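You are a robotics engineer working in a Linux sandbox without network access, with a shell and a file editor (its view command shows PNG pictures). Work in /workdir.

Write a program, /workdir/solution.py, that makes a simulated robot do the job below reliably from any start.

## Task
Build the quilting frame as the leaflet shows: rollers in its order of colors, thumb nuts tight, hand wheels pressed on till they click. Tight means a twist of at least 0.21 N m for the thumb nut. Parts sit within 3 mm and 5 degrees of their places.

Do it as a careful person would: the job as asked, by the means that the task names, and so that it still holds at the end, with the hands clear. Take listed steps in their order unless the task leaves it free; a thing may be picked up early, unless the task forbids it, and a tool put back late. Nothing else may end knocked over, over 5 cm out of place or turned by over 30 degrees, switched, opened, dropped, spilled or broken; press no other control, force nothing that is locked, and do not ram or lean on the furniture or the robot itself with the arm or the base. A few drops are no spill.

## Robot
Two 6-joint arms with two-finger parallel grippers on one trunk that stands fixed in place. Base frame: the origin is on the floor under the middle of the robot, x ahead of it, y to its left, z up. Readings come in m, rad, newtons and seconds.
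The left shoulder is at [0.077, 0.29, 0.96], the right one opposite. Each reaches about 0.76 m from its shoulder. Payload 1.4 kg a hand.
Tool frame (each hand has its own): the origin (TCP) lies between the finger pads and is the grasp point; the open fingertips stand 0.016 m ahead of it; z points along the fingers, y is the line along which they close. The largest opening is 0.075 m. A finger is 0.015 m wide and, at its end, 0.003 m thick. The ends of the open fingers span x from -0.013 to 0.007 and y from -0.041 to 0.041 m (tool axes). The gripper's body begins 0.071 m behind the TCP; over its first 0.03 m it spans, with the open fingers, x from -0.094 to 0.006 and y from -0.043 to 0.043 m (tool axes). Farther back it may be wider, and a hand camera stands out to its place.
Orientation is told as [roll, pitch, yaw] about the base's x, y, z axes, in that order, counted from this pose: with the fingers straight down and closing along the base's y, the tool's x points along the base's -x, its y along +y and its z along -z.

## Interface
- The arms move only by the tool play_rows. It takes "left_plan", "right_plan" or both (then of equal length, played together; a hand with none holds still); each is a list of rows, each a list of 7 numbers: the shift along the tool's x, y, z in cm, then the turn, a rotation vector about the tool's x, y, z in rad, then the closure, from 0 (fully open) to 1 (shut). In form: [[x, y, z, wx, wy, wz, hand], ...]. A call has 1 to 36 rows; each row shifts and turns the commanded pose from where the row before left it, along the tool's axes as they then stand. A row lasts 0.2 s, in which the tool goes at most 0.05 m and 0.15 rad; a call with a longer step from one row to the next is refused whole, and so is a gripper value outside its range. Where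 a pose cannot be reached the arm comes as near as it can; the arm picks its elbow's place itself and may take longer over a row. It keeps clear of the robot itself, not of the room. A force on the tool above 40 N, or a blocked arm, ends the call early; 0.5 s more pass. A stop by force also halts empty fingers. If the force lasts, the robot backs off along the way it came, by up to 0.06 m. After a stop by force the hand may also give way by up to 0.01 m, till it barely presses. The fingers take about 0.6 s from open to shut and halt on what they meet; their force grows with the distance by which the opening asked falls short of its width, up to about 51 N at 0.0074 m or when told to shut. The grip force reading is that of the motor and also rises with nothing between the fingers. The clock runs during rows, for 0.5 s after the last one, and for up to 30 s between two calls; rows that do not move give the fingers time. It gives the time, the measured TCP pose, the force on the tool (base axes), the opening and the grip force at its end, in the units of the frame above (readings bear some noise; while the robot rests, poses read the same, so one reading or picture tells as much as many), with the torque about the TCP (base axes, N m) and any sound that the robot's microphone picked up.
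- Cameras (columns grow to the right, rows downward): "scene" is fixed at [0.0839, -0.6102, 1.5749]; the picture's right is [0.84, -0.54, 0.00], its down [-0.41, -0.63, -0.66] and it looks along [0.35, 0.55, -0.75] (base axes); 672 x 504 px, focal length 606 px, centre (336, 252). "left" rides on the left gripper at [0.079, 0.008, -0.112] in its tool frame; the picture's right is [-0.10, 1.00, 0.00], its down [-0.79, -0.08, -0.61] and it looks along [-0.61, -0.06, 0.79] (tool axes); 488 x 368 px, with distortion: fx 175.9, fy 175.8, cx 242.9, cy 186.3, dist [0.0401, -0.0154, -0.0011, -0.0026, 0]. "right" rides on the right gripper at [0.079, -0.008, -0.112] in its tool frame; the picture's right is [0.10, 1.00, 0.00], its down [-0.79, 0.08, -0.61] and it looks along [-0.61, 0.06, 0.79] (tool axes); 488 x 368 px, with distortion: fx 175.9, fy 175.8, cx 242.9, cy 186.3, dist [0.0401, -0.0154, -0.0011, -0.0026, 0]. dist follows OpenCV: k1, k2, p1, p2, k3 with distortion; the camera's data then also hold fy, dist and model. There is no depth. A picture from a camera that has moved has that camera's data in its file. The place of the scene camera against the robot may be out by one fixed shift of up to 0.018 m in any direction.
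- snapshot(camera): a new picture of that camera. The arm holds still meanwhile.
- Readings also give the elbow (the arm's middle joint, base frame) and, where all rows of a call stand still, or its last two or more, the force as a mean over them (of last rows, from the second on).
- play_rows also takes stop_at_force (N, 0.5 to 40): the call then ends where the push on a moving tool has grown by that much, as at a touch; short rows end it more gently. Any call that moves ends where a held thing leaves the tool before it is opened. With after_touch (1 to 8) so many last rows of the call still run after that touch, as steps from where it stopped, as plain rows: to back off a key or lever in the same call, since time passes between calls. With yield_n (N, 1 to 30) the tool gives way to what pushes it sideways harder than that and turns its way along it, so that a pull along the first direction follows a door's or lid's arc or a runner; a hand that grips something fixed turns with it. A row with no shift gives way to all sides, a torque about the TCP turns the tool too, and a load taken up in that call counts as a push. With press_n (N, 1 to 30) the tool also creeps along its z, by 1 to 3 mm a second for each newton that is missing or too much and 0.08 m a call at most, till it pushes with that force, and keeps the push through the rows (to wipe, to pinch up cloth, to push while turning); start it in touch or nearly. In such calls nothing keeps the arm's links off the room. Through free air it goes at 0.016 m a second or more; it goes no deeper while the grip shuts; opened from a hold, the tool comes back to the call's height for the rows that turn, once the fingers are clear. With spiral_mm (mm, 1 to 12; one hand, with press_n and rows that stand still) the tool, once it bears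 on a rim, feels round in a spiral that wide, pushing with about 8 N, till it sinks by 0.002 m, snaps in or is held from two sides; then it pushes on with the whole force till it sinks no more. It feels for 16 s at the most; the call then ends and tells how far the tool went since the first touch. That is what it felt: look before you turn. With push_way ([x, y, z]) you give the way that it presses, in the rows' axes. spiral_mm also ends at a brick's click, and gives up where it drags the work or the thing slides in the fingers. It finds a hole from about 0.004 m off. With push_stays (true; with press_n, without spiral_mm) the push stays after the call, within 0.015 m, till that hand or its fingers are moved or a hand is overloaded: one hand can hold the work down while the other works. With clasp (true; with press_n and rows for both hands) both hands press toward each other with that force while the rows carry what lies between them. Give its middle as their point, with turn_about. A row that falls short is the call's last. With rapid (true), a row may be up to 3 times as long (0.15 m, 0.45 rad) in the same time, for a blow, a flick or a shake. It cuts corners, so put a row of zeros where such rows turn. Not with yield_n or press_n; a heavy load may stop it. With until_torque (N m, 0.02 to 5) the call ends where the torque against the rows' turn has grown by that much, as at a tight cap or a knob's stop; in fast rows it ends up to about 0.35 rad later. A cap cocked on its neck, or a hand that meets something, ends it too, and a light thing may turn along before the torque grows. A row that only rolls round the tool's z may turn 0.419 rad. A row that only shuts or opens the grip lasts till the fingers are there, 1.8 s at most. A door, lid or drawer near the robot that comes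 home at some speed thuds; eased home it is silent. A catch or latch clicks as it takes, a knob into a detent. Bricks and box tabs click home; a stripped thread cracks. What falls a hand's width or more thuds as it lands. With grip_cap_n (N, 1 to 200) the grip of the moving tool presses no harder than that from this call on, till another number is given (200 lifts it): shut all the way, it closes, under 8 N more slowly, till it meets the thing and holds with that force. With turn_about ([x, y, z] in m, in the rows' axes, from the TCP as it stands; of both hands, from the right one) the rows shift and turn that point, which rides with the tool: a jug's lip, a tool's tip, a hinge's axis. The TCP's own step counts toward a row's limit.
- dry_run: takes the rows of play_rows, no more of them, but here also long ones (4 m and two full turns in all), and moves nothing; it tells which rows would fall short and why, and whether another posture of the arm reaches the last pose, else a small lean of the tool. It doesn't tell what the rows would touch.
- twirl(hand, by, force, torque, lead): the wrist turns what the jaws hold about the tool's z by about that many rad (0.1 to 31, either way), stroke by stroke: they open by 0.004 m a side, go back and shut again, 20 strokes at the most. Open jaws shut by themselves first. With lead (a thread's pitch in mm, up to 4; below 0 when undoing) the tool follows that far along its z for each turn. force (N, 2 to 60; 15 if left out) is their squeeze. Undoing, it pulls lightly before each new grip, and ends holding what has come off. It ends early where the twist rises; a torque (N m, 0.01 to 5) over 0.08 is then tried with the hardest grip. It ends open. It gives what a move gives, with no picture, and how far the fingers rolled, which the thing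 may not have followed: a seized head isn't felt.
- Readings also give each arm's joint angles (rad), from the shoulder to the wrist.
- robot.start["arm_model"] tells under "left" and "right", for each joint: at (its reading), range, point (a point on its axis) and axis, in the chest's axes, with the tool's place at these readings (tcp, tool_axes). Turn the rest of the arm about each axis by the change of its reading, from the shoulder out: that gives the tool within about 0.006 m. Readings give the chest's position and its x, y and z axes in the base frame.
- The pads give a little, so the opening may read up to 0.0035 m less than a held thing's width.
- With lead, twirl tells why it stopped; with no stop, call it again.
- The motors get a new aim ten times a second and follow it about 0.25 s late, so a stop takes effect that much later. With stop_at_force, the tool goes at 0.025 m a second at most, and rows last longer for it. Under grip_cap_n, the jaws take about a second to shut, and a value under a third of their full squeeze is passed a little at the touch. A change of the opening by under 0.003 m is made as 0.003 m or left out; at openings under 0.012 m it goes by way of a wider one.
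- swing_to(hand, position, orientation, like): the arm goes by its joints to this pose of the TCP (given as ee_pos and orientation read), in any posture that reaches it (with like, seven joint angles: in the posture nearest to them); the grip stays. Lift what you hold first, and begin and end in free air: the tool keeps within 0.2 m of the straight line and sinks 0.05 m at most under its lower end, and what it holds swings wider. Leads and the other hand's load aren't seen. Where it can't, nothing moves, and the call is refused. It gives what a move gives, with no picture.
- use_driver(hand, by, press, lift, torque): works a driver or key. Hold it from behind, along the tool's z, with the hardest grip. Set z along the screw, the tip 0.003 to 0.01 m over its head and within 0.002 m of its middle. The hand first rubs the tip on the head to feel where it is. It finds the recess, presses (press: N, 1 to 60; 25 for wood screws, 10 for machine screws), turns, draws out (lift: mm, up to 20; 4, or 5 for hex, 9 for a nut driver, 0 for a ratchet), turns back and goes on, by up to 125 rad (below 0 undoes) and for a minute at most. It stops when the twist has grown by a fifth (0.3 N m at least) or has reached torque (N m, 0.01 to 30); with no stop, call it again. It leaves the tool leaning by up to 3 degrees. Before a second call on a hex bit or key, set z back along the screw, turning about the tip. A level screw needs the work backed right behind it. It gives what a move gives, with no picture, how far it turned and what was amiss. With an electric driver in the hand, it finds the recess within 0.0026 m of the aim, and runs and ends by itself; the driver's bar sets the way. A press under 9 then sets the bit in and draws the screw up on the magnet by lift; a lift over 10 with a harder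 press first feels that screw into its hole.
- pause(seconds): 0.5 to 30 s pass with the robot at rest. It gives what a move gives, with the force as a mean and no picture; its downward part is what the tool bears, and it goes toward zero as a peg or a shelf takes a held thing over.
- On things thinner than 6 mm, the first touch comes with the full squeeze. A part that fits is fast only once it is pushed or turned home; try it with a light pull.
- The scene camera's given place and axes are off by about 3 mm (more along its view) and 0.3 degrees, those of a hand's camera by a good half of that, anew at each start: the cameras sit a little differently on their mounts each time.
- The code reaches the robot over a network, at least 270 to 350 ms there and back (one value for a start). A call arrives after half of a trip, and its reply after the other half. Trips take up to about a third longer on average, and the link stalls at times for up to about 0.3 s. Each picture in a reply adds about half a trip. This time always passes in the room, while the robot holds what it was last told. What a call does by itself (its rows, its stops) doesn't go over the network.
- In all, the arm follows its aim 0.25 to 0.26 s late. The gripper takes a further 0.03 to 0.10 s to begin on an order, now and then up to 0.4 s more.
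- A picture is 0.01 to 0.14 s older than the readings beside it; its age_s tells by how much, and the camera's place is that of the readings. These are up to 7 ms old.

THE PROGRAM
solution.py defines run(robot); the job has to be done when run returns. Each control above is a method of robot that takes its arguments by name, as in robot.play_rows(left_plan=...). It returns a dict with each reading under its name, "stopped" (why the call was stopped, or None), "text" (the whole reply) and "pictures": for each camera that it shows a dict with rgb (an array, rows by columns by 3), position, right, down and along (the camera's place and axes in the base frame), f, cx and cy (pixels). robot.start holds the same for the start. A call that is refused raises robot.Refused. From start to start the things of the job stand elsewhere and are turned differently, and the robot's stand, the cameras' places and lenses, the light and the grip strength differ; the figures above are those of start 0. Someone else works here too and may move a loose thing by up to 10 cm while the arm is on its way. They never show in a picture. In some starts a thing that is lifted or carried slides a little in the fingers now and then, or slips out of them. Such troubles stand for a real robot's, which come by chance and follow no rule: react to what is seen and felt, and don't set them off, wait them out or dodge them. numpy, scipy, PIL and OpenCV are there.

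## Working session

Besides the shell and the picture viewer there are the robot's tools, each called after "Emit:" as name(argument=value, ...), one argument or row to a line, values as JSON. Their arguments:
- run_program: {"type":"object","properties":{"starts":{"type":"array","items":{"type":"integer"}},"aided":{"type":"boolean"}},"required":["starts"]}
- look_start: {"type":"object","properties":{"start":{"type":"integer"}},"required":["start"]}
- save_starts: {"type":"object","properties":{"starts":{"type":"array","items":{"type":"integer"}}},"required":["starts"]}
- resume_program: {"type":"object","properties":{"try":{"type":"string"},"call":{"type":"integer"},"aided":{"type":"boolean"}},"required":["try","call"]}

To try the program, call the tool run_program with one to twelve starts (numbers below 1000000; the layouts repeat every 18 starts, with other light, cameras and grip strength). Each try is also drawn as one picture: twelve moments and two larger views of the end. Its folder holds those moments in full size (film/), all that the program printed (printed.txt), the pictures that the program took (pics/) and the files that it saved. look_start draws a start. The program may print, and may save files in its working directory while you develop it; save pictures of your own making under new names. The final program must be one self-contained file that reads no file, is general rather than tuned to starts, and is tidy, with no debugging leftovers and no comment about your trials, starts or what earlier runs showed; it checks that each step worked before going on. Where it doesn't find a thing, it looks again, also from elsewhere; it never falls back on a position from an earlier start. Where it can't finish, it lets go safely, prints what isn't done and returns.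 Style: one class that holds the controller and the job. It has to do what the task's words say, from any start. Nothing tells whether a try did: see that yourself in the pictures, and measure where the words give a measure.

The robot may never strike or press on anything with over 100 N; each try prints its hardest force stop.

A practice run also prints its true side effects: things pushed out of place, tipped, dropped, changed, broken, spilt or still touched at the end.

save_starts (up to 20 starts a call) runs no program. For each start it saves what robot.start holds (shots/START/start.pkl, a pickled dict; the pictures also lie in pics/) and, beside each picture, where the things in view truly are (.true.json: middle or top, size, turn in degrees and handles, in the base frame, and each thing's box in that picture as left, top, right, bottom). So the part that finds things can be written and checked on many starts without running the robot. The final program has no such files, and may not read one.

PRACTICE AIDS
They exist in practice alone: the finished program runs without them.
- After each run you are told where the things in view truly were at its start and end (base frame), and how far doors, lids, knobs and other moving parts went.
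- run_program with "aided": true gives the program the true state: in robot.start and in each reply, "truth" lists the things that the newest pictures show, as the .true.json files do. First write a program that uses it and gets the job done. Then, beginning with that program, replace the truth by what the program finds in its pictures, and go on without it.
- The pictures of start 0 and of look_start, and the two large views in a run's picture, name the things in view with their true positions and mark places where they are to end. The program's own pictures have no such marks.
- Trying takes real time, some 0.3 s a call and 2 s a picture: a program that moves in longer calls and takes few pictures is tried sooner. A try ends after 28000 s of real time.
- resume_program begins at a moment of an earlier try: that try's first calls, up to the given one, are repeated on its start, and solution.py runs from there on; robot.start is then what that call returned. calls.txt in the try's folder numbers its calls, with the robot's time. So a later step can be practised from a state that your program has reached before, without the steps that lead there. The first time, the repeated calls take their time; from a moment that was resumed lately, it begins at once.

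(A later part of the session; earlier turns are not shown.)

```bash
cd /workdir && cat src/c_vision.py src/d_reach.py
```

```text
# ---------------------------------------------------------------- pictures

def tone(rgb):
    """Log brightness and two log color ratios; differences of it do not depend on exposure or cast."""
    r, g, b = np.moveaxis(np.log(np.asarray(rgb, np.float32) + 6), -1, 0)
    return np.stack([(r + g + b) * 0.133, (r - g) * 1.2, (r + g) / 2 - b], -1)


TONES, SCATTER = np.array([paint or np.full((2, 3), np.nan) for paint in PAINTS.values()], np.float32).swapaxes(0, 1)


def make_view(picture):
    axes = Rotation.from_matrix(np.c_[picture["right"], picture["down"], picture["along"]]).as_matrix()
    rgb = np.asarray(picture["rgb"], np.float32)
    return Bag(T=frame(axes, picture["position"]), rgb=rgb, tone=tone(cv2.GaussianBlur(rgb, (0, 0), 0.7)),
               focal=np.array([picture["f"], picture.get("fy", picture["f"])]), size=np.array(rgb.shape[1::-1]),
               middle=np.array([picture["cx"], picture["cy"]]) - 0.5, dist=picture.get("dist", np.zeros(5)))


def distort(view, m):
    x, y = m[..., 0], m[..., 1]
    k1, k2, p1, p2, k3 = view.dist
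    r = x * x + y * y
    gain = 1 + r * (k1 + r * (k2 + r * k3))
    return np.stack([x * gain + 2 * p1 * x * y + p2 * (r + 2 * x * x),
                     y * gain + 2 * p2 * x * y + p1 * (r + 2 * y * y)], -1)


def project(view, P):
    """The pixels of points; far outside the picture for points that the lens does not take in."""
    Q = apply(inv(view.T), P)
    m = Q[..., :2] / np.maximum(Q[..., 2:], 1e-6)
    outside = norm(m)[..., None] > 1.85
    return np.where(outside, -1e3, distort(view, np.where(outside, 0, m)) * view.focal + view.middle)


def rays(view, pixels):
    seen = (pixels - view.middle) / view.focal
    m = seen
    for _ in range(4):
        m = m + seen - distort(view, m)
    return unit(np.concatenate([m, np.ones_like(m[..., :1])], -1)) @ view.T[:3, :3].T


def in_picture(view, pixels, border=4):
    return np.all((pixels > border) & (pixels < view.size - 1 - border), -1)


def cast(eye, ways, bodies):
    """For each ray the depth, body, paint and normal of the first solid it meets; bodies are (pose, solids)."""
    depth, normal = np.full(len(ways), 9.0), np.zeros((len(ways), 3))
    body, paint = np.full(len(ways), -1), np.full(len(ways), PAINT["unknown"])
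    for i, (T, solids) in enumerate(bodies):
        origin, local = (eye - T[:3, 3]) @ T[:3, :3], ways @ T[:3, :3]
        for solid in solids:
            centre = solid.centre - origin
            along = local @ centre
            near = np.flatnonzero((centre @ centre - along ** 2 < solid.radius ** 2) & (along - solid.radius < depth))
            if not len(near):
                continue
            slope = local[near] @ solid.planes[:, :3].T + 1e-12
            cross = -(solid.planes[:, :3] @ origin + solid.planes[:, 3]) / slope
            entries = np.where(slope < 0, cross, -9)
            face, entry = entries.argmax(1), entries.max(1)
            hit = (entry < np.where(slope > 0, cross, 9).min(1)) & (entry > 0) & (entry < depth[near])
            near = near[hit]
            depth[near], body[near], paint[near] = entry[hit], i, solid.paint
            normal[near] = solid.planes[face[hit], :3] @ T[:3, :3].T
    return depth, body, paint, normal


def outline(solid, eye):
    """Samples of a solid's edges and of its silhouette as seen from the eye."""
    if solid.lathe is None:
        return solid.lines
    T, profile = solid.lathe
    z, r, _, dz, dr, _, length = np.tile(profile, (2, 1)).T
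    e = apply(inv(T), eye)
    cosine = (r - dr / dz * (z - e[2])) / max(np.hypot(e[0], e[1]), 1e-9)
    a = np.arctan2(e[1], e[0]) + np.repeat([1, -1], len(profile)) * np.arccos(np.clip(cosine, -1, 1))
    place = np.c_[r * np.cos(a), r * np.sin(a), z]
    way = unit(np.cross(np.c_[np.cos(a), np.sin(a), -dr / dz], place - e))
    return np.vstack([solid.lines, np.c_[apply(T, place), way @ T[:3, :3].T, length][np.abs(cosine) < 1]])


def sample_outline(view, T, solids, most):
    """A body's outline, thinned out evenly in the picture: point, normal in the picture and weight."""
    lines = np.vstack([outline(solid, apply(inv(T), view.T[:3, 3])) for solid in solids])
    P = apply(T, lines[:, :3])
    pixels = project(view, P)
    way = (project(view, P + 1e-4 * lines[:, 3:6] @ T[:3, :3].T) - pixels) / 1e-4
    length = np.minimum(norm(way) * lines[:, 6], 6) * in_picture(view, pixels)
    pitch = max(2, length.sum() / most)
    keep = np.diff(np.floor(np.r_[0, length.cumsum()] / pitch)) > 0
    return np.c_[lines[:, :3], P, unit(way)[:, ::-1] * (1, -1), np.full(len(P), min(pitch / 3, 1.5))][keep]


def visible_edges(view, bodies, count, most=500):
    """The edge samples that the picture should show of the first bodies, with the change of tone across each."""
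    samples = [sample_outline(view, T, solids, most) for T, solids in bodies[:count]]
    owner = np.repeat(np.arange(count), [len(rows) for rows in samples])
    local, P, across, weight = np.split(np.vstack(samples), [3, 6, 8], axis=1)
    probes = project(view, P) + np.array([-2.2, -0.5, 0.5, 2.2])[:, None, None] * across
    depth, body, paint, normal = (a.reshape(4, len(P), *a.shape[1:])
                                  for a in cast(view.T[:3, 3], rays(view, probes).reshape(-1, 3), bodies))

    def alike(a, b):
        smooth = (np.sum(normal[a] * normal[b], 1) > 0.5) | np.isin(paint[a], (PAINT["steel"], PAINT["unknown"]))
        return (paint[a] == paint[b]) & smooth

    far = norm(P - view.T[:3, 3])
    play = MM + 3 * far / view.focal[0]
    own = ((body[1:3] == owner) & (np.abs(depth[1:3] - far) < play)).any(0) & (depth[1:3].min(0) > far - play)
    change = TONES[paint[2]] - TONES[paint[1]]
    change[:, 0] += 0.22 * (normal[2, :, 2].clip(0) - normal[1, :, 2].clip(0))
    weight = weight[:, 0] * np.where(alike(0, 1) & alike(2, 3), 1, 0.3) * np.where(paint[1] == paint[2], 0.4, 1)
    edges = Bag(owner=owner, local=local, across=across, change=np.nan_to_num(change), weight=weight)
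    return subset(edges, own & ~alike(1, 2) & ~(paint == PAINT["robot"]).any(0))


def subset(edges, keep):
    return Bag(**{key: value[keep] for key, value in vars(edges).items()})


def profiles(image, edges, offsets):
    """The picture along each edge's normal."""
    grid = (edges.pixels[:, None] + offsets[:, None] * edges.across[:, None]).astype(np.float32)
    side = (edges.across[:, None, ::-1] * (0.7, -0.7)).astype(np.float32)
    return sum(cv2.remap(image, grid + k * side, None, cv2.INTER_CUBIC, borderMode=cv2.BORDER_REPLICATE)
               for k in (-1, 1)) / 2


def likeness(view, edges, offsets):
    """From 0 to 1: how well the picture shows each edge's change of tone at these evenly spaced offsets."""
    n = int(round(1 / (offsets[1] - offsets[0])))
    wide = profiles(view.tone, edges, offsets[0] - 1 + np.arange(len(offsets) + 2 * n) / n)
    step = wide[:, 2 * n:] - wide[:, :-2 * n]
    size, expected = norm(step), norm(edges.change)[:, None]
    along = np.einsum("ijk,ik->ij", step, unit(edges.change)).clip(0)
    strength = np.where(expected > 0.08, along ** 3 / (size ** 2 + 1e-9), 0.7 * size)
    return strength ** 2 / (strength ** 2 + (0.3 * expected).clip(0.07, 0.25) ** 2)


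def locate(view, edges, reach):
    """The offset in pixels of the nearest fitting edge from each sample, and how much to trust it."""
    offsets = np.arange(-reach - 0.5, reach + 0.51, 0.25)
    wide = profiles(view.rgb, edges, offsets[0] - 0.75 + np.arange(len(offsets) + 6) / 4)
    slope, like = norm(wide[:, 6:] - wide[:, :-6]), likeness(view, edges, offsets)
    peak = (slope[:, 1:-1] >= slope[:, :-2]) & (slope[:, 1:-1] > slope[:, 2:])
    merit = peak * (like * np.sqrt(slope) * np.exp(-(offsets / reach) ** 2))[:, 1:-1]
    i, j = np.arange(len(slope)), merit.argmax(1) + 1
    a, b, c = slope[i, j - 1], slope[i, j], slope[i, j + 1]
    offset = offsets[j] + 0.25 * np.clip(0.5 * (a - c) / np.minimum(a - 2 * b + c, -1e-6), -1, 1)
    return offset, (merit.max(1) > 0) * like[i, j] * b * b / (b * b + 100)


def place_edges(view, edges, poses):
    """Sets the samples' pixels for these poses of their bodies, and how a twist of its body moves each."""
    P = apply(poses[edges.owner], edges.local[:, None])[:, 0]
    edges.pixels = project(view, P)
    moved = project(view, P + 1e-5 * np.eye(3)[:, None]) - edges.pixels
    push = np.sum(moved * edges.across, -1).T.clip(-0.2, 0.2) / 1e-5
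    edges.lever = np.c_[push, np.cross(P, push)]


def search(view, edges, effect, rng, rounds=7, count=500):
    """The mix of modes, in standard deviations, that best lays the edges on the picture (cross-entropy search)."""
    reach = min(60, np.ceil(3 * np.sqrt(np.mean(np.sum(effect ** 2, 1))) + 2))
    offsets = np.arange(-reach, reach + 0.1, 0.5)
    like = likeness(view, edges, offsets).astype(np.float32)
    like[:, [0, -1]] = 0
    modes = effect.shape[1]
    mean, best, width = np.zeros(modes), np.zeros(modes), np.eye(modes)
    starts = np.arange(len(effect)) * len(offsets)
    for _ in range(rounds):
        blur = max(0.6, 0.6 * np.sqrt(np.average(np.sum((effect @ width) ** 2, 1), weights=edges.weight)))
        soft = cv2.GaussianBlur(like, (2 * int(3 * blur) + 1, 1), blur).ravel()
        tries = np.vstack([best, mean + rng.standard_normal((count, modes)) @ width.T])
        cells = (2 * (tries @ effect.T + reach) + 0.5).clip(0, len(offsets) - 1).astype(int)
        merit = soft[starts + cells] @ edges.weight
        top = tries[np.argsort(0.003 * merit.max() * np.sum(tries ** 2, 1) - merit)[:count // 14]]
        best, mean = top[0], top.mean(0)
        width = np.linalg.cholesky(1.2 * np.atleast_2d(np.cov(top.T)) + 0.03 * width @ width.T)
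    return mean


def plane_pixels(view, T, xs, ys):
    """The pixels of a grid in the xy plane of T."""
    grid = np.stack([*np.meshgrid(xs, ys, indexing="ij"), np.zeros((len(xs), len(ys)))], -1)
    return project(view, apply(T, grid)).astype(np.float32)


def paint_shares(view):
    """For each paint, how much each pixel looks like it; the bluest wide patch before the robot is the table."""
    pixels = plane_pixels(view, shift(0, 0, TABLE), np.arange(0.1, 0.9, 0.008), np.arange(-0.8, 0.8, 0.008))
    columns, rows = pixels[in_picture(view, pixels)].astype(int).T
    tones = view.tone[rows, columns][view.cover[rows, columns] <= TABLE + MM]
    warmth, levels = tones[:, 1] + tones[:, 2], np.arange(-0.45, 0.25, 0.01)
    counts = (np.abs(warmth - levels[:, None]) < 0.03).sum(1)
    if counts.max() < 20:
        return np.zeros((len(PAINTS),) + view.cover.shape, np.uint8)
    level = levels[np.argmax(counts > 0.3 * counts.max())] + 0.03
    relative = view.tone - np.median(tones[np.abs(warmth - level) < 0.06], 0)
    fits = np.nan_to_num([(1 + np.sum(((relative - mean) / sigma) ** 2, -1) / 6) ** -4
                          for mean, sigma in zip(TONES, SCATTER)])
    fits[[PAINT["zinc"], PAINT["white"]]] = fits[PAINT["zinc"]] + fits[PAINT["white"]]
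    return np.uint8(255 * fits / (fits.sum(0) - fits[PAINT["zinc"]] + 0.02))


def plan_view(views, paint, planes, xs, ys):
    """A map of how much the paint shows in all of the planes at once, and how well each cell is seen."""
    total, weights = np.zeros((2, len(xs), len(ys)), np.float32)
    for view in views:
        share, weight = 1, 1 / norm(view.T[:3, 3] - apply(planes[0], (xs.mean(), ys.mean(), 0))) * view.focal[0] / 500
        for T in planes:
            pixels = plane_pixels(view, T, xs, ys)
            cover = cv2.remap(view.cover, pixels, None, cv2.INTER_NEAREST, borderValue=9)
            weight = weight * (cover <= T[2, 3] + MM / 4 + T[2, 0] * xs[:, None] + T[2, 1] * ys)
            share = np.minimum(share, cv2.remap(view.shares[paint], pixels, None, cv2.INTER_LINEAR) / np.float32(255))
        total, weights = total + weight * share, weights + weight
    return (total / (weights + 1e-6)).astype(np.float32), weights


def stencil(corners, cell):
    """A kernel that gives the mean inside the corners' outline less the mean of a band around it."""
    half = int(np.abs(corners[:, :2]).max() / cell) + 6
    inside = np.zeros((2 * half + 1,) * 2, np.uint8)
    polygon = cv2.convexHull(np.rint((corners[:, 1::-1] / cell + half) * 16).astype(np.int32))
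    cv2.fillConvexPoly(inside, polygon, 1, shift=4)
    band = cv2.dilate(inside, cv2.getStructuringElement(cv2.MORPH_ELLIPSE, (9, 9))) - inside
    return (inside / inside.sum() - 0.7 * band / band.sum()).astype(np.float32)


# ---------------------------------------------------------------- grasps and free space

def grasps(width, height, ahead, places=(0,), flips=(0,), most=55):
    """Tool poses in a thing's frame: the fingers cross its middle plane at the height and reach ahead beyond that."""
    options = list(itertools.product(places, flips, np.arange(0, most + 1, 5) * DEG))
    poses = [pointing((x, 0, height(tilt)), flip, tilt) @ shift(0, 0, ahead - FINGERTIP) for x, flip, tilt in options]
    cost = [0.25 * tilt ** 2 + 4 * abs(x) for x, _, tilt in options]
    return Bag(width=width, poses=np.array(poses), cost=np.array(cost))


def low_grasps(width, floor, ahead, **more):
    """Grasps whose lowest corner stays at the floor height."""
    return grasps(width, lambda tilt: floor + ahead * np.cos(tilt) + 0.007 * np.sin(tilt), ahead, **more)


FINGERTIP = 0.016
GRASPS = {
    "cheek": grasps(0.02, lambda tilt: 0.036, 0.012, places=(-0.03, 0, 0.03)),
    "rail": low_grasps(0.02, 0.003, 0.006, places=(-0.04, -0.02, 0, 0.02, 0.04), most=45),
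    "washer": grasps(0.022, lambda tilt: 0.001, 0.005),
    "nut": low_grasps(0.0266, 0.0035, 0.006),
    "wheel": low_grasps(0.0306, 0.003, 0.005),
}
TWINS = {"cheek": turn(Z, np.array([0, np.pi])), "rail": turn(Z, np.array([0, np.pi]))}
for name in ("washer", "nut", "wheel"):
    TWINS[name] = turn(Z, np.arange(0, 360, 10) * DEG)
for name in COLORS:
    GRASPS[name] = grasps(0.025, lambda tilt: 0, 0.006, places=(-0.04, -0.02, 0, 0.02, 0.04), flips=(0, np.pi), most=45)
    TWINS[name] = turn(X, np.arange(-50, 51, 10) * DEG)


def padded(solids, step, margin):
    """Surface points, each with the distance that it likes to keep from other things."""
    points = skin(solids, step)
    return np.c_[points, np.full(len(points), margin)]


FINGER_SKINS = {side: np.vstack([padded(solids[:1], 0.005, 0.005), padded(solids[1:], 0.011, 0.009)])
                for side, solids in FINGERS.items()}
HAND_SKIN = np.vstack([padded(PALM, 0.013, 0.012), padded(LENS, 0.008, 0.01)])
LIMB_SKINS = {i: padded(solids, 0.035, 0.025) for i, solids in LIMBS.items()}
ELBOW_ROOM = np.array([0.2, 0.2, 0.35, 0.15, 0.2, 0.15])


def clearance(points, bodies, most=0.04):
    """The distance of each point from the table's plane and the nearest body; never overrated."""
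    distance = np.minimum(points[:, 2] - TABLE, most)
    low = np.flatnonzero(points[:, 2] < TABLE + 0.15)
    for T, solids in bodies:
        corners = apply(T, np.vstack([solid.corners for solid in solids]))
        first, last = corners.min(0) - most, corners.max(0) + most
        near = low if last[2] < TABLE + 0.15 else np.arange(len(points))
        for k in (Y, X, Z):
            near = near[np.abs(points[near, k] - (first[k] + last[k]) / 2) < (last[k] - first[k]) / 2]
        local = apply(inv(T), points[near])
        for solid in solids:
            close = norm(local - solid.centre) < solid.radius + most
            depth = (local[close] @ solid.planes[:, :3].T + solid.planes[:, 3]).max(1)
            distance[near[close]] = np.minimum(distance[near[close]], depth)
    return distance


def room(root, angles, opening, bodies, load=np.zeros((0, 4)), extra=0):
    """For each posture, the least distance of arm and load from the bodies, as a share of the distance liked."""
    frames = links(root, angles)
    hand = np.vstack([HAND_SKIN, load] + [s + (0, side * opening / 2, 0, 0) for side, s in FINGER_SKINS.items()])
    parts = [(frames[-1], hand)] + [(frames[i], points) for i, points in LIMB_SKINS.items()]
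    points = np.concatenate([apply(T, part[:, :3]) for T, part in parts], 1)
    liked = np.concatenate([part[:, 3] for _, part in parts]) + extra
    return (clearance(points.reshape(-1, 3), bodies).reshape(len(angles), -1) / liked).min(1)


def comfort(angles):
    """How far the postures keep from the joints' limits, as a share of what is liked."""
    return (np.minimum(angles - JOINT_LOW, JOINT_HIGH - angles) / ELBOW_ROOM).min(-1)


HOVER, GRASP_GAP, RELEASE_GAP = 0.07, 0.007, 0.005
```

```bash
cd /workdir && cat src/e_belief.py src/f_motion.py
```

```text
# ---------------------------------------------------------------- the builder

SLACK = spread(0.7, 0.15)
RESTING = np.array([1, 1, 0.02, 0.02, 0.02, 1])


class Trouble(Exception):
    """A step did not work out."""


class Builder:
    def __init__(self, robot):
        self.robot = robot
        self.reply = robot.start
        self.rng = np.random.default_rng(0)
        self.cov = np.zeros((0, 0))
        self.nodes, self.things = [], []
        self.table = None
        self.scene = self.add_node(make_view(robot.start["pictures"]["scene"]).T, None, spread(11, 0.3))
        self.arms = {name: self.add_arm(name) for name in ARMS}
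        self.untaught = [node.T for node in self.nodes], self.cov.copy()

    # ------------------------------------------------------------ what is believed to be where

    def add_node(self, T, parent, sigma, **more):
        """A pose that the filter estimates, given in the frame of its parent."""
        n = len(self.cov)
        self.cov = np.pad(self.cov, (0, 6))
        self.cov[n:, n:] = np.diag(sigma ** 2)
        self.nodes.append(Bag(T=T, parent=parent, at=slice(n, n + 6), arm=None))
        vars(self.nodes[-1]).update(more)
        return self.nodes[-1]

    def add_arm(self, name):
        """The chain from an arm's foot to its camera; the joints' node holds their offsets in place of a pose."""
        arm = Bag(name=name, foot=shift(*self.reply["chest position"]) @ SHOULDER[name], play=np.zeros(6), held=None)
        reading = self.reading(arm)
        arm.angles = arm.seen_at = posture(arm.foot, reading)
        arm.command, arm.aim, arm.opening, arm.closure = reading, arm.angles, STROKE, 0.0
        arm.mount = inv(reading) @ make_view(self.reply["pictures"][name]).T
        arm.root = self.add_node(arm.foot, None, spread((9, 5, 5), 0.8))
        arm.joints = self.add_node(np.zeros(6), arm.root, np.array([0.7, 1, 0.7, 2.6, 1.5, 1.2]) * DEG, arm=arm)
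        arm.tool = self.add_node(np.eye(4), arm.joints, SLACK)
        arm.lens = self.add_node(arm.mount, arm.tool, spread((1.6, 1.3, 2), 0.2))
        return arm

    def add_thing(self, kind, T, sigma):
        self.things.append(self.add_node(T, None, sigma, kind=kind, lost=False, fitted=False))
        return self.things[-1]

    def reading(self, arm):
        R = Rotation.from_euler("xyz", self.reply[arm.name + "_orientation"]).as_matrix()
        return frame(R, self.reply[arm.name + "_ee_pos"]) @ DOWN

    def bend(self, arm, angles):
        """What the joints truly stand at, less what they read."""
        return arm.joints.T + arm.play + droop(arm.foot, angles)

    def chain(self, node):
        """A node's pose in the world, and the twist that each entry of the filter's state gives it."""
        if node is None:
            return np.eye(4), np.zeros((6, len(self.cov)))
        above, effect = self.chain(node.parent)
        if node.arm:
            *joints, T = links(above, node.arm.angles + self.bend(node.arm, node.arm.angles))
            axes = np.array([F[:3, k] for F, k in zip(joints, JOINT_AXES)])
            effect[:, node.at] = np.c_[np.cross([F[:3, 3] for F in joints], axes), axes].T
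        else:
            T, R = above @ node.T, above[:3, :3]
            effect[:, node.at] = np.block([[R, np.cross(T[:3, 3], R.T).T], [0 * R, R]])
        return T, effect

    def pose(self, node):
        return self.chain(node)[0]

    def loosen(self, node, sigma):
        self.cov[node.at, node.at] += np.diag(sigma ** 2)

    def attach(self, node, parent, sigma, T=None):
        """Hands a thing to a new parent, where it is or at the world pose T, and forgets how well that was known."""
        node.T = inv(self.pose(parent)) @ (self.pose(node) if T is None else T)
        node.parent = parent
        self.cov[node.at] = self.cov[:, node.at] = 0
        self.loosen(node, sigma)

    def correct(self, before, change):
        for node, T in zip(self.nodes, before):
            node.T = T + change[node.at] if node.arm else nudge(T, change[node.at])

    def forget_slack(self, arm):
        """The arm's local error fades as it moves away from where the last picture measured it."""
        kept = np.exp(-norm(arm.angles - arm.seen_at) / 0.5)
        arm.tool.T = nudge(np.eye(4), kept * gap(arm.tool.T, np.eye(4)))
        self.cov[arm.tool.at] *= kept
        self.cov[:, arm.tool.at] *= kept
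        self.loosen(arm.tool, SLACK * np.sqrt(1.3 - kept ** 2))
        arm.seen_at = arm.angles

    def robot_bodies(self, camera):
        bodies = []
        for arm in self.arms.values():
            T = self.pose(arm.tool)
            bodies += [(T, PALM)] + [(T @ shift(0, side * arm.opening / 2, 0), FINGERS[side]) for side in FINGERS]
            if camera is not arm.lens:
                joints = links(arm.root.T, arm.angles + arm.joints.T)
                bodies += [(T, LENS)] + [(joints[i], solids) for i, solids in LIMBS.items()]
        return bodies

    def edges_in(self, view, camera, things):
        view.T = self.pose(camera)
        others = [thing for thing in self.things if not thing.lost and not any(thing is t for t in things)]
        bodies = [(self.pose(thing), SHAPES[thing.kind]) for thing in things + others]
        return visible_edges(view, bodies + self.robot_bodies(camera) + [(np.eye(4), [self.table.solid])], len(things))

    def linearize(self, view, camera, things, edges):
        """Places the edges; returns the twist against the camera that the state gives each thing."""
        view.T, moved = self.chain(camera)
        poses, effects = zip(*map(self.chain, things))
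        place_edges(view, edges, np.array(poses))
        return np.vstack([effect - moved for effect in effects])

    def fit(self, view, camera, things, least):
        """Lays the things' outlines on the picture and, if they match well enough, takes the result in."""
        before, change = [node.T for node in self.nodes], np.zeros(len(self.cov))
        edges = self.edges_in(view, camera, things)
        for thing in things:
            thing.shown = thing.match = thing.ends = 0
        for scale in (1, 0.3, 0, 0, 0):
            if edges.weight.sum() < 4:
                self.correct(before, 0 * change)
                return False
            effect = self.linearize(view, camera, things, edges)
            lever = np.zeros((len(edges.owner), len(things), 6))
            lever[np.arange(len(lever)), edges.owner] = edges.lever
            lever = lever.reshape(len(lever), -1)
            link = self.cov @ effect.T
            prior = effect @ link
            if scale:
                sizes, modes = np.linalg.eig(prior @ (lever.T * edges.weight) @ lever / edges.weight.sum())
                order = [i for i in np.argsort(-sizes.real)[:7] if sizes[i].real * scale ** 2 > 0.25]
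                if not order or sizes[order[0]].real * scale ** 2 < 0.8:
                    continue
                pull = (lever.T * edges.weight) @ lever @ modes[:, order].real
                moves = scale * link @ pull / np.sqrt(np.sum(pull * (prior @ pull), 0))
                change = change + moves @ search(view, edges, lever @ effect @ moves, self.rng)
                self.correct(before, change)
                edges = self.edges_in(view, camera, things)
                continue
            offset, trust = locate(view, edges, 2)
            aim, rest = offset + lever @ effect @ change, offset
            for width in (1, 0.5, 0.4):
                weight = edges.weight * trust / (1 + (rest / width) ** 2) ** 2 / 0.6 ** 2
                info = (lever.T * weight) @ lever
                gain = link @ np.linalg.inv(np.eye(len(info)) + info @ prior)
                change = gain @ (lever.T * weight) @ aim
                rest = aim - lever @ effect @ change
            self.correct(before, change)
        good = edges.weight * np.minimum(2 * trust, 1) / (1 + (rest / 0.8) ** 4)
        for i, thing in enumerate(things):
            thing.shown = edges.weight[edges.owner == i].sum()
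            thing.match = good[edges.owner == i].sum() / max(thing.shown, 1e-9)
            ends = (edges.owner == i) & (np.abs(edges.local[:, 0]) > 0.107)
            thing.ends = np.sum(good[ends] - 0.5 * edges.weight[ends])
        getattr(view, 'edges', []).append((edges, rest))  # DEV
        if good.sum() < least * edges.weight.sum():
            self.correct(before, 0 * change)
            return False
        self.cov = self.cov - gain @ info @ link.T
        self.cov = (self.cov + self.cov.T) / 2
        return True

    def doubt(self, thing):
        """How far off, roughly, the ends of a thing may be against its parent."""
        return np.sqrt(np.diag(self.cov)[thing.at] @ np.repeat([1, SIZES[thing.kind] ** 2], 3))

    def absorb(self, view, camera, least=0.35):
        """Fits the well-known things together, which settles the camera, and then each doubtful one."""
        view.edges = []  # DEV
        things = sorted((thing for thing in self.things if not thing.lost), key=lambda thing: -SIZES[thing.kind])
        sure = [thing for thing in things if self.doubt(thing) < 3 * MM]
        for thing in sure:
            self.loosen(thing, spread(0.06, 0.02) * RESTING)
        doubtful = [thing for thing in things if not any(thing is t for t in sure)]
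        view.settled = bool(sure) and self.fit(view, camera, sure, least)
        for thing in doubtful:
            view.settled |= self.fit(view, camera, [thing], 0.45)
        view.T = self.pose(camera)


    # ------------------------------------------------------------ moving the arms

    def set_angles(self, arm, reading):
        angles = posture(arm.foot, reading)
        arm.play = np.clip(arm.play - (angles - arm.angles), -BACKLASH, BACKLASH)
        arm.angles = angles

    def note(self, reply):
        """Takes in the readings of a reply; a stop has set the commanded pose back to the measured one."""
        self.reply = reply
        for arm in self.arms.values():
            reading = self.reading(arm)
            self.set_angles(arm, reading)
            arm.opening = reply[arm.name + "_opening"]
            if reply["stopped"]:
                arm.command, arm.aim = reading, arm.angles

    def angles_for(self, arm, T):
        """What the joints must read for the tool to truly stand at these poses."""
        true = posture(arm.root.T, T @ inv(arm.tool.T))
        return true - self.bend(arm, true)

    def play(self, courses, pace=0.04, still=0, **options):
        """Runs arms together through equally many postures; a course is (arm, postures) or has closures too."""
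        ways = [[arm.command, *links(arm.foot, np.asarray(postures))[-1]] for arm, postures, *_ in courses]
        limits = (pace, (0.42 if options.get("rapid") else 0.14) * min(1, pace / 0.02))
        sizes = [[norm(gap(B, A).reshape(2, 3)) / limits for A, B in zip(way, way[1:])] for way in ways]
        counts = np.ceil(np.max(sizes, (0, 2))).clip(1).astype(int)
        plans = {}
        for (arm, postures, *closures), way in zip(courses, ways):
            closures = closures[0] if closures else [arm.closure] * len(postures)
            poses = np.concatenate([[way[0]]] + [between(A, B, n) for A, B, n in zip(way, way[1:], counts)])
            steps = inv(poses[:-1]) @ poses[1:]
            turns = Rotation.from_matrix(steps[:, :3, :3]).as_rotvec()
            rows = np.c_[100 * steps[:, :3, 3], turns, np.repeat(closures, counts)].tolist()
            arm.command, arm.aim, arm.closure = way[-1], postures[-1], float(closures[-1])
            plans[arm.name + "_plan"] = rows + [[0.0] * 6 + [arm.closure]] * still
        for first in range(0, counts.sum() + still, 36):
            self.note(self.robot.play_rows(**{key: rows[first:first + 36] for key, rows in plans.items()}, **options))
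            if self.reply["stopped"]:
                return False
        return True

    def steer(self, moves, **options):
        """One short step of each arm to its pose, commanded ahead by what the joints' friction holds back."""
        courses, aims = [], []
        for arm, T in moves:
            aim = self.angles_for(arm, T)
            lead = posture(arm.foot, arm.command) - arm.aim + 0.65 * (arm.aim - arm.angles)
            way = np.sign(aim - arm.angles)
            lead += way * np.clip(FRICTION - way * lead, 0, 1.5 * np.abs(aim - arm.angles))
            courses.append((arm, [aim + np.clip(lead, -3 * FRICTION - 0.004, 3 * FRICTION + 0.004)]))
            aims.append(aim)
        done = self.play(courses, pace=0.015, **options)
        for (arm, _), aim in zip(moves, aims):
            arm.aim = aim if done else arm.aim
        return done

    def glide(self, moves, pace=0.02, **options):
        """Moves each arm's tool along a straight line to its pose."""
        count = int(max(norm(gap(T, self.pose(arm.tool))[:3]) for arm, T in moves) / pace) + 1
        ways = [(arm, self.angles_for(arm, between(self.pose(arm.tool), T, count))) for arm, T in moves]
        return self.play([(arm, way.clip(JOINT_LOW, JOINT_HIGH)) for arm, way in ways], pace=pace * 1.2, **options)

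    def set_jaws(self, openings, **options):
        """Opens or shuts each hand to its width and waits for the fingers."""
        self.play([(arm, [posture(arm.foot, arm.command)], [np.clip(1 - width / STROKE, 0, 1)])
                   for arm, width in openings], still=2, **options)

    def obstacles(self, without=(), arms=()):
        things = [t for t in self.things if not t.lost and t.parent is None and not any(t is w for w in without)]
        bodies = [(thing.T, SHAPES[thing.kind]) for thing in things] + [(self.table.T, self.table.fence)]
        for arm in arms:
            joints = links(arm.root.T, arm.angles + arm.joints.T)
            bodies += [(joints[-1], PALM + LENS)] + [(joints[i], solids) for i, solids in LIMBS.items()]
        return bodies

    def other(self, arm):
        return self.arms[ARMS[arm.name == ARMS[0]]]

    def load(self, arm):
        """The surface of what the arm holds, in the tool's frame."""
        if arm.held is None:
            return np.zeros((0, 4))
        points = apply(arm.lens.T @ arm.held.T, SKINS[arm.held.kind])
        return np.c_[points, np.full(len(points), 0.008)]

    def route(self, arm, T, opening):
        """Postures from here to the pose: the plain swing of the joints, lifted and drawn in as far as needed."""
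        start, end = arm.angles + self.bend(arm, arm.angles), posture(arm.root.T, T @ inv(arm.tool.T))
        plain = links(arm.root.T, np.linspace(start, end, 12))[-1]
        length = norm(np.diff(plain[:, :3, 3], axis=0)).sum() + 0.2 * np.abs(end - start).max()
        count = int(length / 0.03) + 2
        plain = links(arm.root.T, np.linspace(start, end, count))[-1]
        inward = unit((arm.root.T[:3, 3] - plain[:, :3, 3]) * (1, 1, 0))
        ease = np.sin(np.linspace(0, np.pi, count))[:, None] ** 0.7
        bodies, load, best = self.obstacles(arms=[self.other(arm)]), self.load(arm), (-9, None)
        for level, drawn in ((0, 0), (0.15, 0), (0.19, 0), (0.19, 0.05), (0.23, 0.05), (0.23, 0.12), (0.28, 0.16)):
            middle = plain.copy()
            middle[:, 2, 3] = np.maximum(middle[:, 2, 3], TABLE + level)
            middle[:, :3, 3] += drawn * ease * inward
            rise, sink = (int(abs(middle[i, 2, 3] - plain[i, 2, 3]) / 0.03) + 1 for i in (0, -1))
            way = np.concatenate([[plain[0]], between(plain[0], middle[0], rise), middle[1:],
                                  between(middle[-1], plain[-1], sink)])
            way = posture(arm.root.T, way).clip(JOINT_LOW + 0.02, JOINT_HIGH - 0.02)
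            way = way[np.r_[True, norm(np.diff(way, axis=0)) > 1e-4]]
            fine = np.concatenate([way, (way[1:] + way[:-1]) / 2])
            free = room(arm.root.T, fine, opening, bodies, load, extra=0.008)
            merit = min(1, free.min() / np.clip(0.95 * min(free[0], free[len(way) - 1]), 0.05, 1))
            best = max(best, (merit - 0.3 * level - 0.3 * drawn, way), key=lambda option: option[0])
            if merit == 1:
                break
        if best[0] < 0.3:
            raise Trouble(f"the {arm.name} arm finds no free way")
        return best[1] - self.bend(arm, best[1])

    def travel(self, arm, T, opening=None):
        """Goes through free space to the pose, the fingers meanwhile taking the opening."""
        closure = arm.closure if opening is None else np.clip(1 - opening / STROKE, 0, 1)
        way = self.route(arm, T, max(arm.opening, opening or 0))
        closures = [arm.closure] * (len(way) // 2) + [closure] * (len(way) - len(way) // 2)
        if not self.play([(arm, way, closures)], pace=0.045, still=1):
            raise Trouble(f"the {arm.name} arm was stopped on its way: {self.reply['stopped']}")

    def park(self, arm):
        """Takes the hand out of the way, in front of its shoulder."""
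        x, y, _ = apply(inv(self.table.T), arm.foot[:3, 3])
        T = self.table.T @ pointing((x + 0.22, y, 0.24), 0, 15 * DEG)
        if norm(gap(T, self.pose(arm.tool))[:3]) > 0.03:
            self.travel(arm, T)

    def snap(self, arm=None):
        """A picture from an arm's camera or the fixed one, with the robot's state when it was taken."""
        name = arm.name if arm else "scene"
        view = make_view(self.robot.snapshot(camera=name)["pictures"][name])
        if arm:
            self.set_angles(arm, view.T @ inv(arm.mount))
        view.arm, view.camera = arm, arm.lens if arm else self.scene
        view.state = [(a.angles, a.play, a.opening) for a in self.arms.values()]
        view.T, view.shares = self.pose(view.camera), None
        return view

    @contextmanager
    def as_in(self, view):
        """For a while, the arms count as standing where they stood when the picture was taken."""
        def swap(states):
            before = [(arm.angles, arm.play, arm.opening) for arm in self.arms.values()]
            for arm, state in zip(self.arms.values(), states):
                arm.angles, arm.play, arm.opening = state
            return before

        now = swap(view.state)
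        try:
            yield
        finally:
            swap(now)

    def study(self, view, least=0.35):
        with self.as_in(view):
            if view.arm:
                self.forget_slack(view.arm)
            self.absorb(view, view.camera, least)
        return view

    def look(self, arm=None):
        return self.study(self.snap(arm))
```

```bash
cd /workdir && cat src/g_finding.py src/h_handling.py
```

```text
    # ------------------------------------------------------------ finding things

    def prepare(self, view, things=True):
        """Notes for each pixel the height of the nearest known body, and which paint it shows."""
        with self.as_in(view):
            view.T = self.pose(view.camera)
            known = [(self.pose(t), SHAPES[t.kind]) for t in self.things if things and not t.lost]
            bodies = known + self.robot_bodies(view.camera)
        grid = np.stack(np.meshgrid(*(np.arange(1.5, n, 4) for n in view.size)), -1)
        ways = rays(view, grid.reshape(-1, 2))
        depth, body, _, _ = cast(view.T[:3, 3], ways, bodies)
        height = np.where(body >= len(known), 9, np.where(body < 0, 0, view.T[2, 3] + depth * ways[:, 2]))
        height = height.reshape(grid.shape[:2]).astype(np.float32)
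        view.cover = cv2.dilate(cv2.resize(height, view.size.tolist(), interpolation=cv2.INTER_NEAREST), np.ones((3, 3)))
        if view.shares is None:
            view.shares = paint_shares(view)

    def find_table(self, views):
        """The table's frame lies on its top, square to the edge that faces the robot, and over the robot's middle."""
        xs, ys = np.arange(-0.1, 1, 0.004), np.arange(-1, 1, 0.004)
        for view in views:
            self.prepare(view)
        share, _ = plan_view(views, PAINT["table"], [shift(0, 0, TABLE)], xs, ys)
        rows, columns = np.nonzero(cv2.morphologyEx(np.uint8(share > 0.5), cv2.MORPH_OPEN, np.ones((5, 5))))
        if len(rows) < 1500:
            raise Trouble("the table is not in view")
        edges = []
        for angle in np.arange(-75, 75, 0.5) * DEG:
            ahead, aside = turn(Z, -angle)[:2, :2] @ (xs[rows], ys[columns])
            near = np.percentile(ahead, 0.3)
            edges.append(((near > 0.15) * len(np.unique(np.rint(aside[ahead < near + 0.008] / 0.01))), angle, near))
        longest = max(edges)[0]
        angle, near = np.median([edge[1:] for edge in edges if edge[0] >= 0.95 * longest], 0)
        T = turn(Z, angle) @ shift(0, 0, TABLE)
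        self.table = Bag(T=T, near=near, solid=box((near, near + 0.5), both(1), (-0.03, 0), "table", T),
                         fence=[box((-0.4, near), (0.44, 1), (-0.5, 0.32), "unknown")])

    def view_of(self, point, yaw=None, distance=0.3):
        """A picture of a place from above, by the free hand that gets there best; without a yaw, from any side."""
        yaw = self.rng.uniform(-1, 1) if yaw is None else yaw
        offers = []
        for arm in self.arms.values():
            swing = np.arctan2(*(point - arm.foot[:3, 3])[1::-1])
            options = list(itertools.product(np.arange(-60, 61, 15) * DEG, np.arange(0, 50, 10) * DEG))
            poses = np.array([pointing(point, swing + a, tilt) @ shift(0.28 * distance - 0.079, 0, 0.112 - 0.96 * distance)
                              for a, tilt in options])
            angles = posture(arm.root.T, poses)
            free = room(arm.root.T, angles, STROKE, self.obstacles(), self.load(arm), extra=0.02)
            merit = np.minimum(np.minimum(comfort(angles), free), 1) - 0.2 * (arm.held is not None)
            offers += [(m - 0.3 * tilt - 0.2 * abs(a - yaw) - 0.3 * norm(point - arm.foot[:3, 3]), arm, T)
                       for m, (a, tilt), T in zip(merit, options, poses) if m > 0.5]
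        if not offers:
            return self.snap()
        _, arm, T = max(offers, key=lambda offer: offer[0])
        self.park(self.other(arm))
        self.travel(arm, T, None if arm.held else STROKE)
        return self.snap(arm)

    def sweep(self, yaws):
        """Pictures all along the table."""
        views = [self.view_of(apply(self.table.T, (self.table.near + 0.19, y, 0)), yaw)
                 for y, yaw in zip(np.linspace(-0.38, 0.42, len(yaws)), yaws)]
        return views + [self.snap()]

    def propose(self, kind, rest, views, count, area):
        """The likeliest poses of a thing that rests this way, by where its paints show in the plan view."""
        cell = 0.002 if SIZES[kind] < 0.05 else 0.003
        xs, ys = np.arange(self.table.near - 0.04, self.table.near + 0.5, cell), np.arange(-0.56, 0.66, cell)
        marks = []
        for solid in MARKS[kind]:
            corners = apply(rest, solid.corners)
            low, high = corners[:, 2].min(), corners[:, 2].max()
            planes = [self.table.T @ shift(0, 0, low + part * (high - low)) for part in (0.3, 0.8)]
            share, seen = plan_view(views, solid.paint, planes, xs, ys)
            marks.append((corners, np.where(seen > 0, share, 0.15).astype(np.float32)))
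        round_ = SIZES[kind] < 0.05 and abs(rest[2, 2]) > 0.9
        yaws = np.arange(0, 1 if round_ else 360 if len(marks) > 1 or kind == "leaflet" else 180,
                         3 if SIZES[kind] > 0.05 else 20) * DEG
        best, best_yaw = np.full((2, len(xs), len(ys)), -1.0)
        for yaw in yaws:
            merit = np.mean([cv2.filter2D(share, -1, stencil(apply(turn(Z, yaw), corners), cell))
                             for corners, share in marks], 0)
            best_yaw[merit > best], best = yaw, np.maximum(best, merit)
        grid, poses = np.stack(np.meshgrid(xs, ys, indexing="ij"), -1), []
        if area:
            within = inv(area[0]) @ self.table.T
            best[np.any(np.abs(grid @ within[:2, :2].T + within[:2, 3]) > area[1], -1)] = -1
        while len(poses) < count and best.max() > (0.35 * poses[0][0] if poses else 0.05):
            at = np.unravel_index(best.argmax(), best.shape)
            poses.append((best[at], self.table.T @ shift(*grid[at], 0) @ turn(Z, best_yaw[at]) @ rest))
            along, across = np.moveaxis((grid - grid[at]) @ turn(Z, best_yaw[at])[:2, :2], -1, 0)
            best[(np.abs(along) < 0.012 + 0.7 * SIZES[kind]) & (np.abs(across) < 0.02)] = -1
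        return poses

    def richest(self, views, things):
        """The pictures, those first that show most of the things."""
        def shown(view):
            with self.as_in(view):
                return self.edges_in(view, view.camera, things).weight.sum()
        return sorted(views, key=shown, reverse=True)

    def try_place(self, thing, T, views):
        """Fits the thing near a pose in the pictures that show it best; gives the match, and changes nothing."""
        before, cov = [node.T for node in self.nodes], self.cov.copy()
        self.attach(thing, None, ROUGH[thing.kind] * RESTING, T)
        trial = Bag(good=0, shown=0, ends=0)
        for view in self.richest(views, [thing])[:3]:
            with self.as_in(view):
                self.fit(view, view.camera, [thing], 0.35)
            trial.good += thing.match * thing.shown
            trial.shown += thing.shown
            trial.ends += thing.ends
        trial.T, trial.match, self.cov = thing.T, trial.good / (trial.shown + 8), cov
        self.correct(before, np.zeros(len(cov)))
        return trial

    def find(self, things, views, rests, area=None):
        """Looks for lost things of one kind in the pictures; a roller lies the way round that its ends fit better."""
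        kind = things[0].kind
        for view in views:
            self.prepare(view)
        offers = []
        for rest in rests:
            for merit, T in self.propose(kind, rest, views, len(things) + 1, area):
                twins = [T, T @ turn(Z, np.pi)] if kind in COLORS else [T]
                trials = sorted((self.try_place(things[0], twin, views) for twin in twins), key=lambda trial: -trial.ends)
                trials[0].merit = trials[0].match + 0.5 * merit
                trials[0].margin = trials[0].ends - trials[-1].ends  # DEV
                offers.append(trials[0])
        self.offers = offers = sorted(offers, key=lambda offer: -offer.merit)  # DEV
        for thing in things:
            offers = [offer for offer in offers if offer.match > 0.38 and offer.merit > 0.58]
            if offers:
                T = max(offers, key=lambda offer: offer.merit).T
                self.attach(thing, None, 0.4 * ROUGH[kind] * RESTING, T)
                thing.lost = False
                offers = [o for o in offers if norm(apply(inv(T), o.T[:3, 3]) / (SIZES[kind], 0.015, 1)) > 1]

    def find_cradle(self, cradle, views):
        """The cradle lies under the rollers."""
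        rollers = [thing for thing in self.things if thing.kind in COLORS and not thing.lost]
        trials = [self.try_place(cradle, roller.T @ shift(0, y, -CRADLE_AXIS), views)
                  for roller in rollers[:1] for y in SLOTS]
        best = max(trials, key=lambda trial: trial.match, default=None)
        if best and best.match > 0.35:
            self.attach(cradle, None, spread(1.5, 1) * RESTING, best.T)
            cradle.lost = False

    def calibrate(self, views):
        """Learns the errors of arms and cameras afresh from the things found so far."""
        poses, cov = self.untaught
        self.correct(poses, np.zeros(len(cov)))
        self.cov = np.zeros_like(self.cov)
        self.cov[:len(cov), :len(cov)] = cov
        for k in (X, Y):
            together = [node.at.start + k for node in [self.scene] + [arm.root for arm in self.arms.values()]]
            self.cov[np.ix_(together, together)] += 0.008 ** 2
        found = [thing for thing in self.things if not thing.lost]
        for thing in found:
            self.loosen(thing, spread(1.5, 0.5) * RESTING)
        for view in self.richest(views, found):
            self.study(view, least=0.55)

    # ------------------------------------------------------------ taking and setting down

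    def rate(self, arm, kind, T, rise, spare, bodies):
        """For each grasp of a thing at this pose: its merit, up to 1, and the twin pose that gives it."""
        grasp = GRASPS[kind]
        tools = T @ TWINS[kind] @ grasp.poses[:, None]
        angles = posture(arm.root.T, tools)
        merit = np.minimum(np.minimum(comfort(angles), comfort(posture(arm.root.T, shift(*rise) @ tools))), 1)
        good = merit > 0.15
        if good.any():
            free = room(arm.root.T, angles[good], grasp.width + 2 * spare, bodies + [(T, SHAPES[kind])])
            merit[good] = np.minimum(merit[good], free / 0.7)
        merit -= 0.02 * (angles[..., 4] ** 2 + angles[..., 5] ** 2)
        return merit.max(1), T @ TWINS[kind][merit.argmax(1)]

    def plan_carry(self, kind, start, goal, rise, bodies):
        """The arm and grasp that best take a thing from one pose to another."""
        plans = []
        for arm in self.arms.values():
            taking, starts = self.rate(arm, kind, start, (0, 0, HOVER), GRASP_GAP, bodies)
            if taking.max() > 0.15:
                giving, goals = self.rate(arm, kind, goal, rise, RELEASE_GAP, bodies)
                merit = np.minimum(taking, giving)
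                i = np.argmax(merit - GRASPS[kind].cost + 0.2 * (taking + giving))
                plans.append(Bag(arm=arm, merit=merit[i], grasp=GRASPS[kind].poses[i],
                                 start=inv(start) @ starts[i], goal=inv(goal) @ goals[i]))
        return max(plans, key=lambda plan: plan.merit, default=Bag(merit=-1))

    def descend(self, arm, target, heights):
        """Steps the tool down onto the pose that target() gives, through these heights over it."""
        for height in heights:
            if not self.steer([(arm, shift(0, 0, height) @ target())]):
                raise Trouble(f"the {arm.name} hand met something: {self.reply['stopped']}")

    def take(self, thing, plan):
        """Grips the thing as planned and lifts it."""
        arm, width = plan.arm, GRASPS[thing.kind].width

        def target():
            return thing.T @ plan.start @ plan.grasp

        self.park(self.other(arm))
        self.travel(arm, shift(0, 0, HOVER) @ target(), width + 2 * GRASP_GAP)
        self.look(arm)
        top = apply(thing.T, SKINS[thing.kind])[:, 2].max()
        above = top + 0.004 - apply(target(), FINGER_SKINS[1][:, :3])[:, 2].min()
        self.glide([(arm, shift(0, 0, above + 0.004) @ target())])
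        self.descend(arm, target, [above])
        self.look(arm)
        self.descend(arm, target, [0.5 * above, 0.003, 0])
        self.set_jaws([(arm, 0)])
        if abs(arm.opening - width + 0.0015) > 0.003:
            raise Trouble(f"the fingers shut to {arm.opening:.4f} m on the {thing.kind}")
        held = inv(self.pose(arm.tool)) @ thing.T @ plan.start
        self.attach(thing, arm.lens, spread(0.8, 1), self.pose(arm.tool) @ self.centred(held, thing.kind))
        arm.held = thing
        self.glide([(arm, shift(0, 0, HOVER) @ self.pose(arm.tool))], still=1)
        self.look(arm)

    @staticmethod
    def centred(held, kind):
        """A thing's pose in the tool's frame once the fingers have squared it between them."""
        axis = held[:3, Z] if kind in ("washer", "nut", "wheel") else held[:3, X]
        held = nudge(held, np.r_[0, -held[1, 3], 0, np.cross(axis, unit(axis * (1, 0, 1)))])
        if kind in ("cheek", "rail"):
            held = nudge(held, np.r_[0, 0, 0, np.cross(held[:3, Z], unit(held[:3, Z] * (1, 0, 1)))])
        return held

    def tool_for(self, arm, T):
        """The tool's pose that brings what it holds to T."""
        return T @ inv(arm.lens.T @ arm.held.T)

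    def release(self, arm, parent=None, T=None):
        thing = arm.held
        self.attach(thing, parent, spread(1, 1) * RESTING, T)
        arm.held = None
        self.set_jaws([(arm, GRASPS[thing.kind].width + 2 * RELEASE_GAP)])
```

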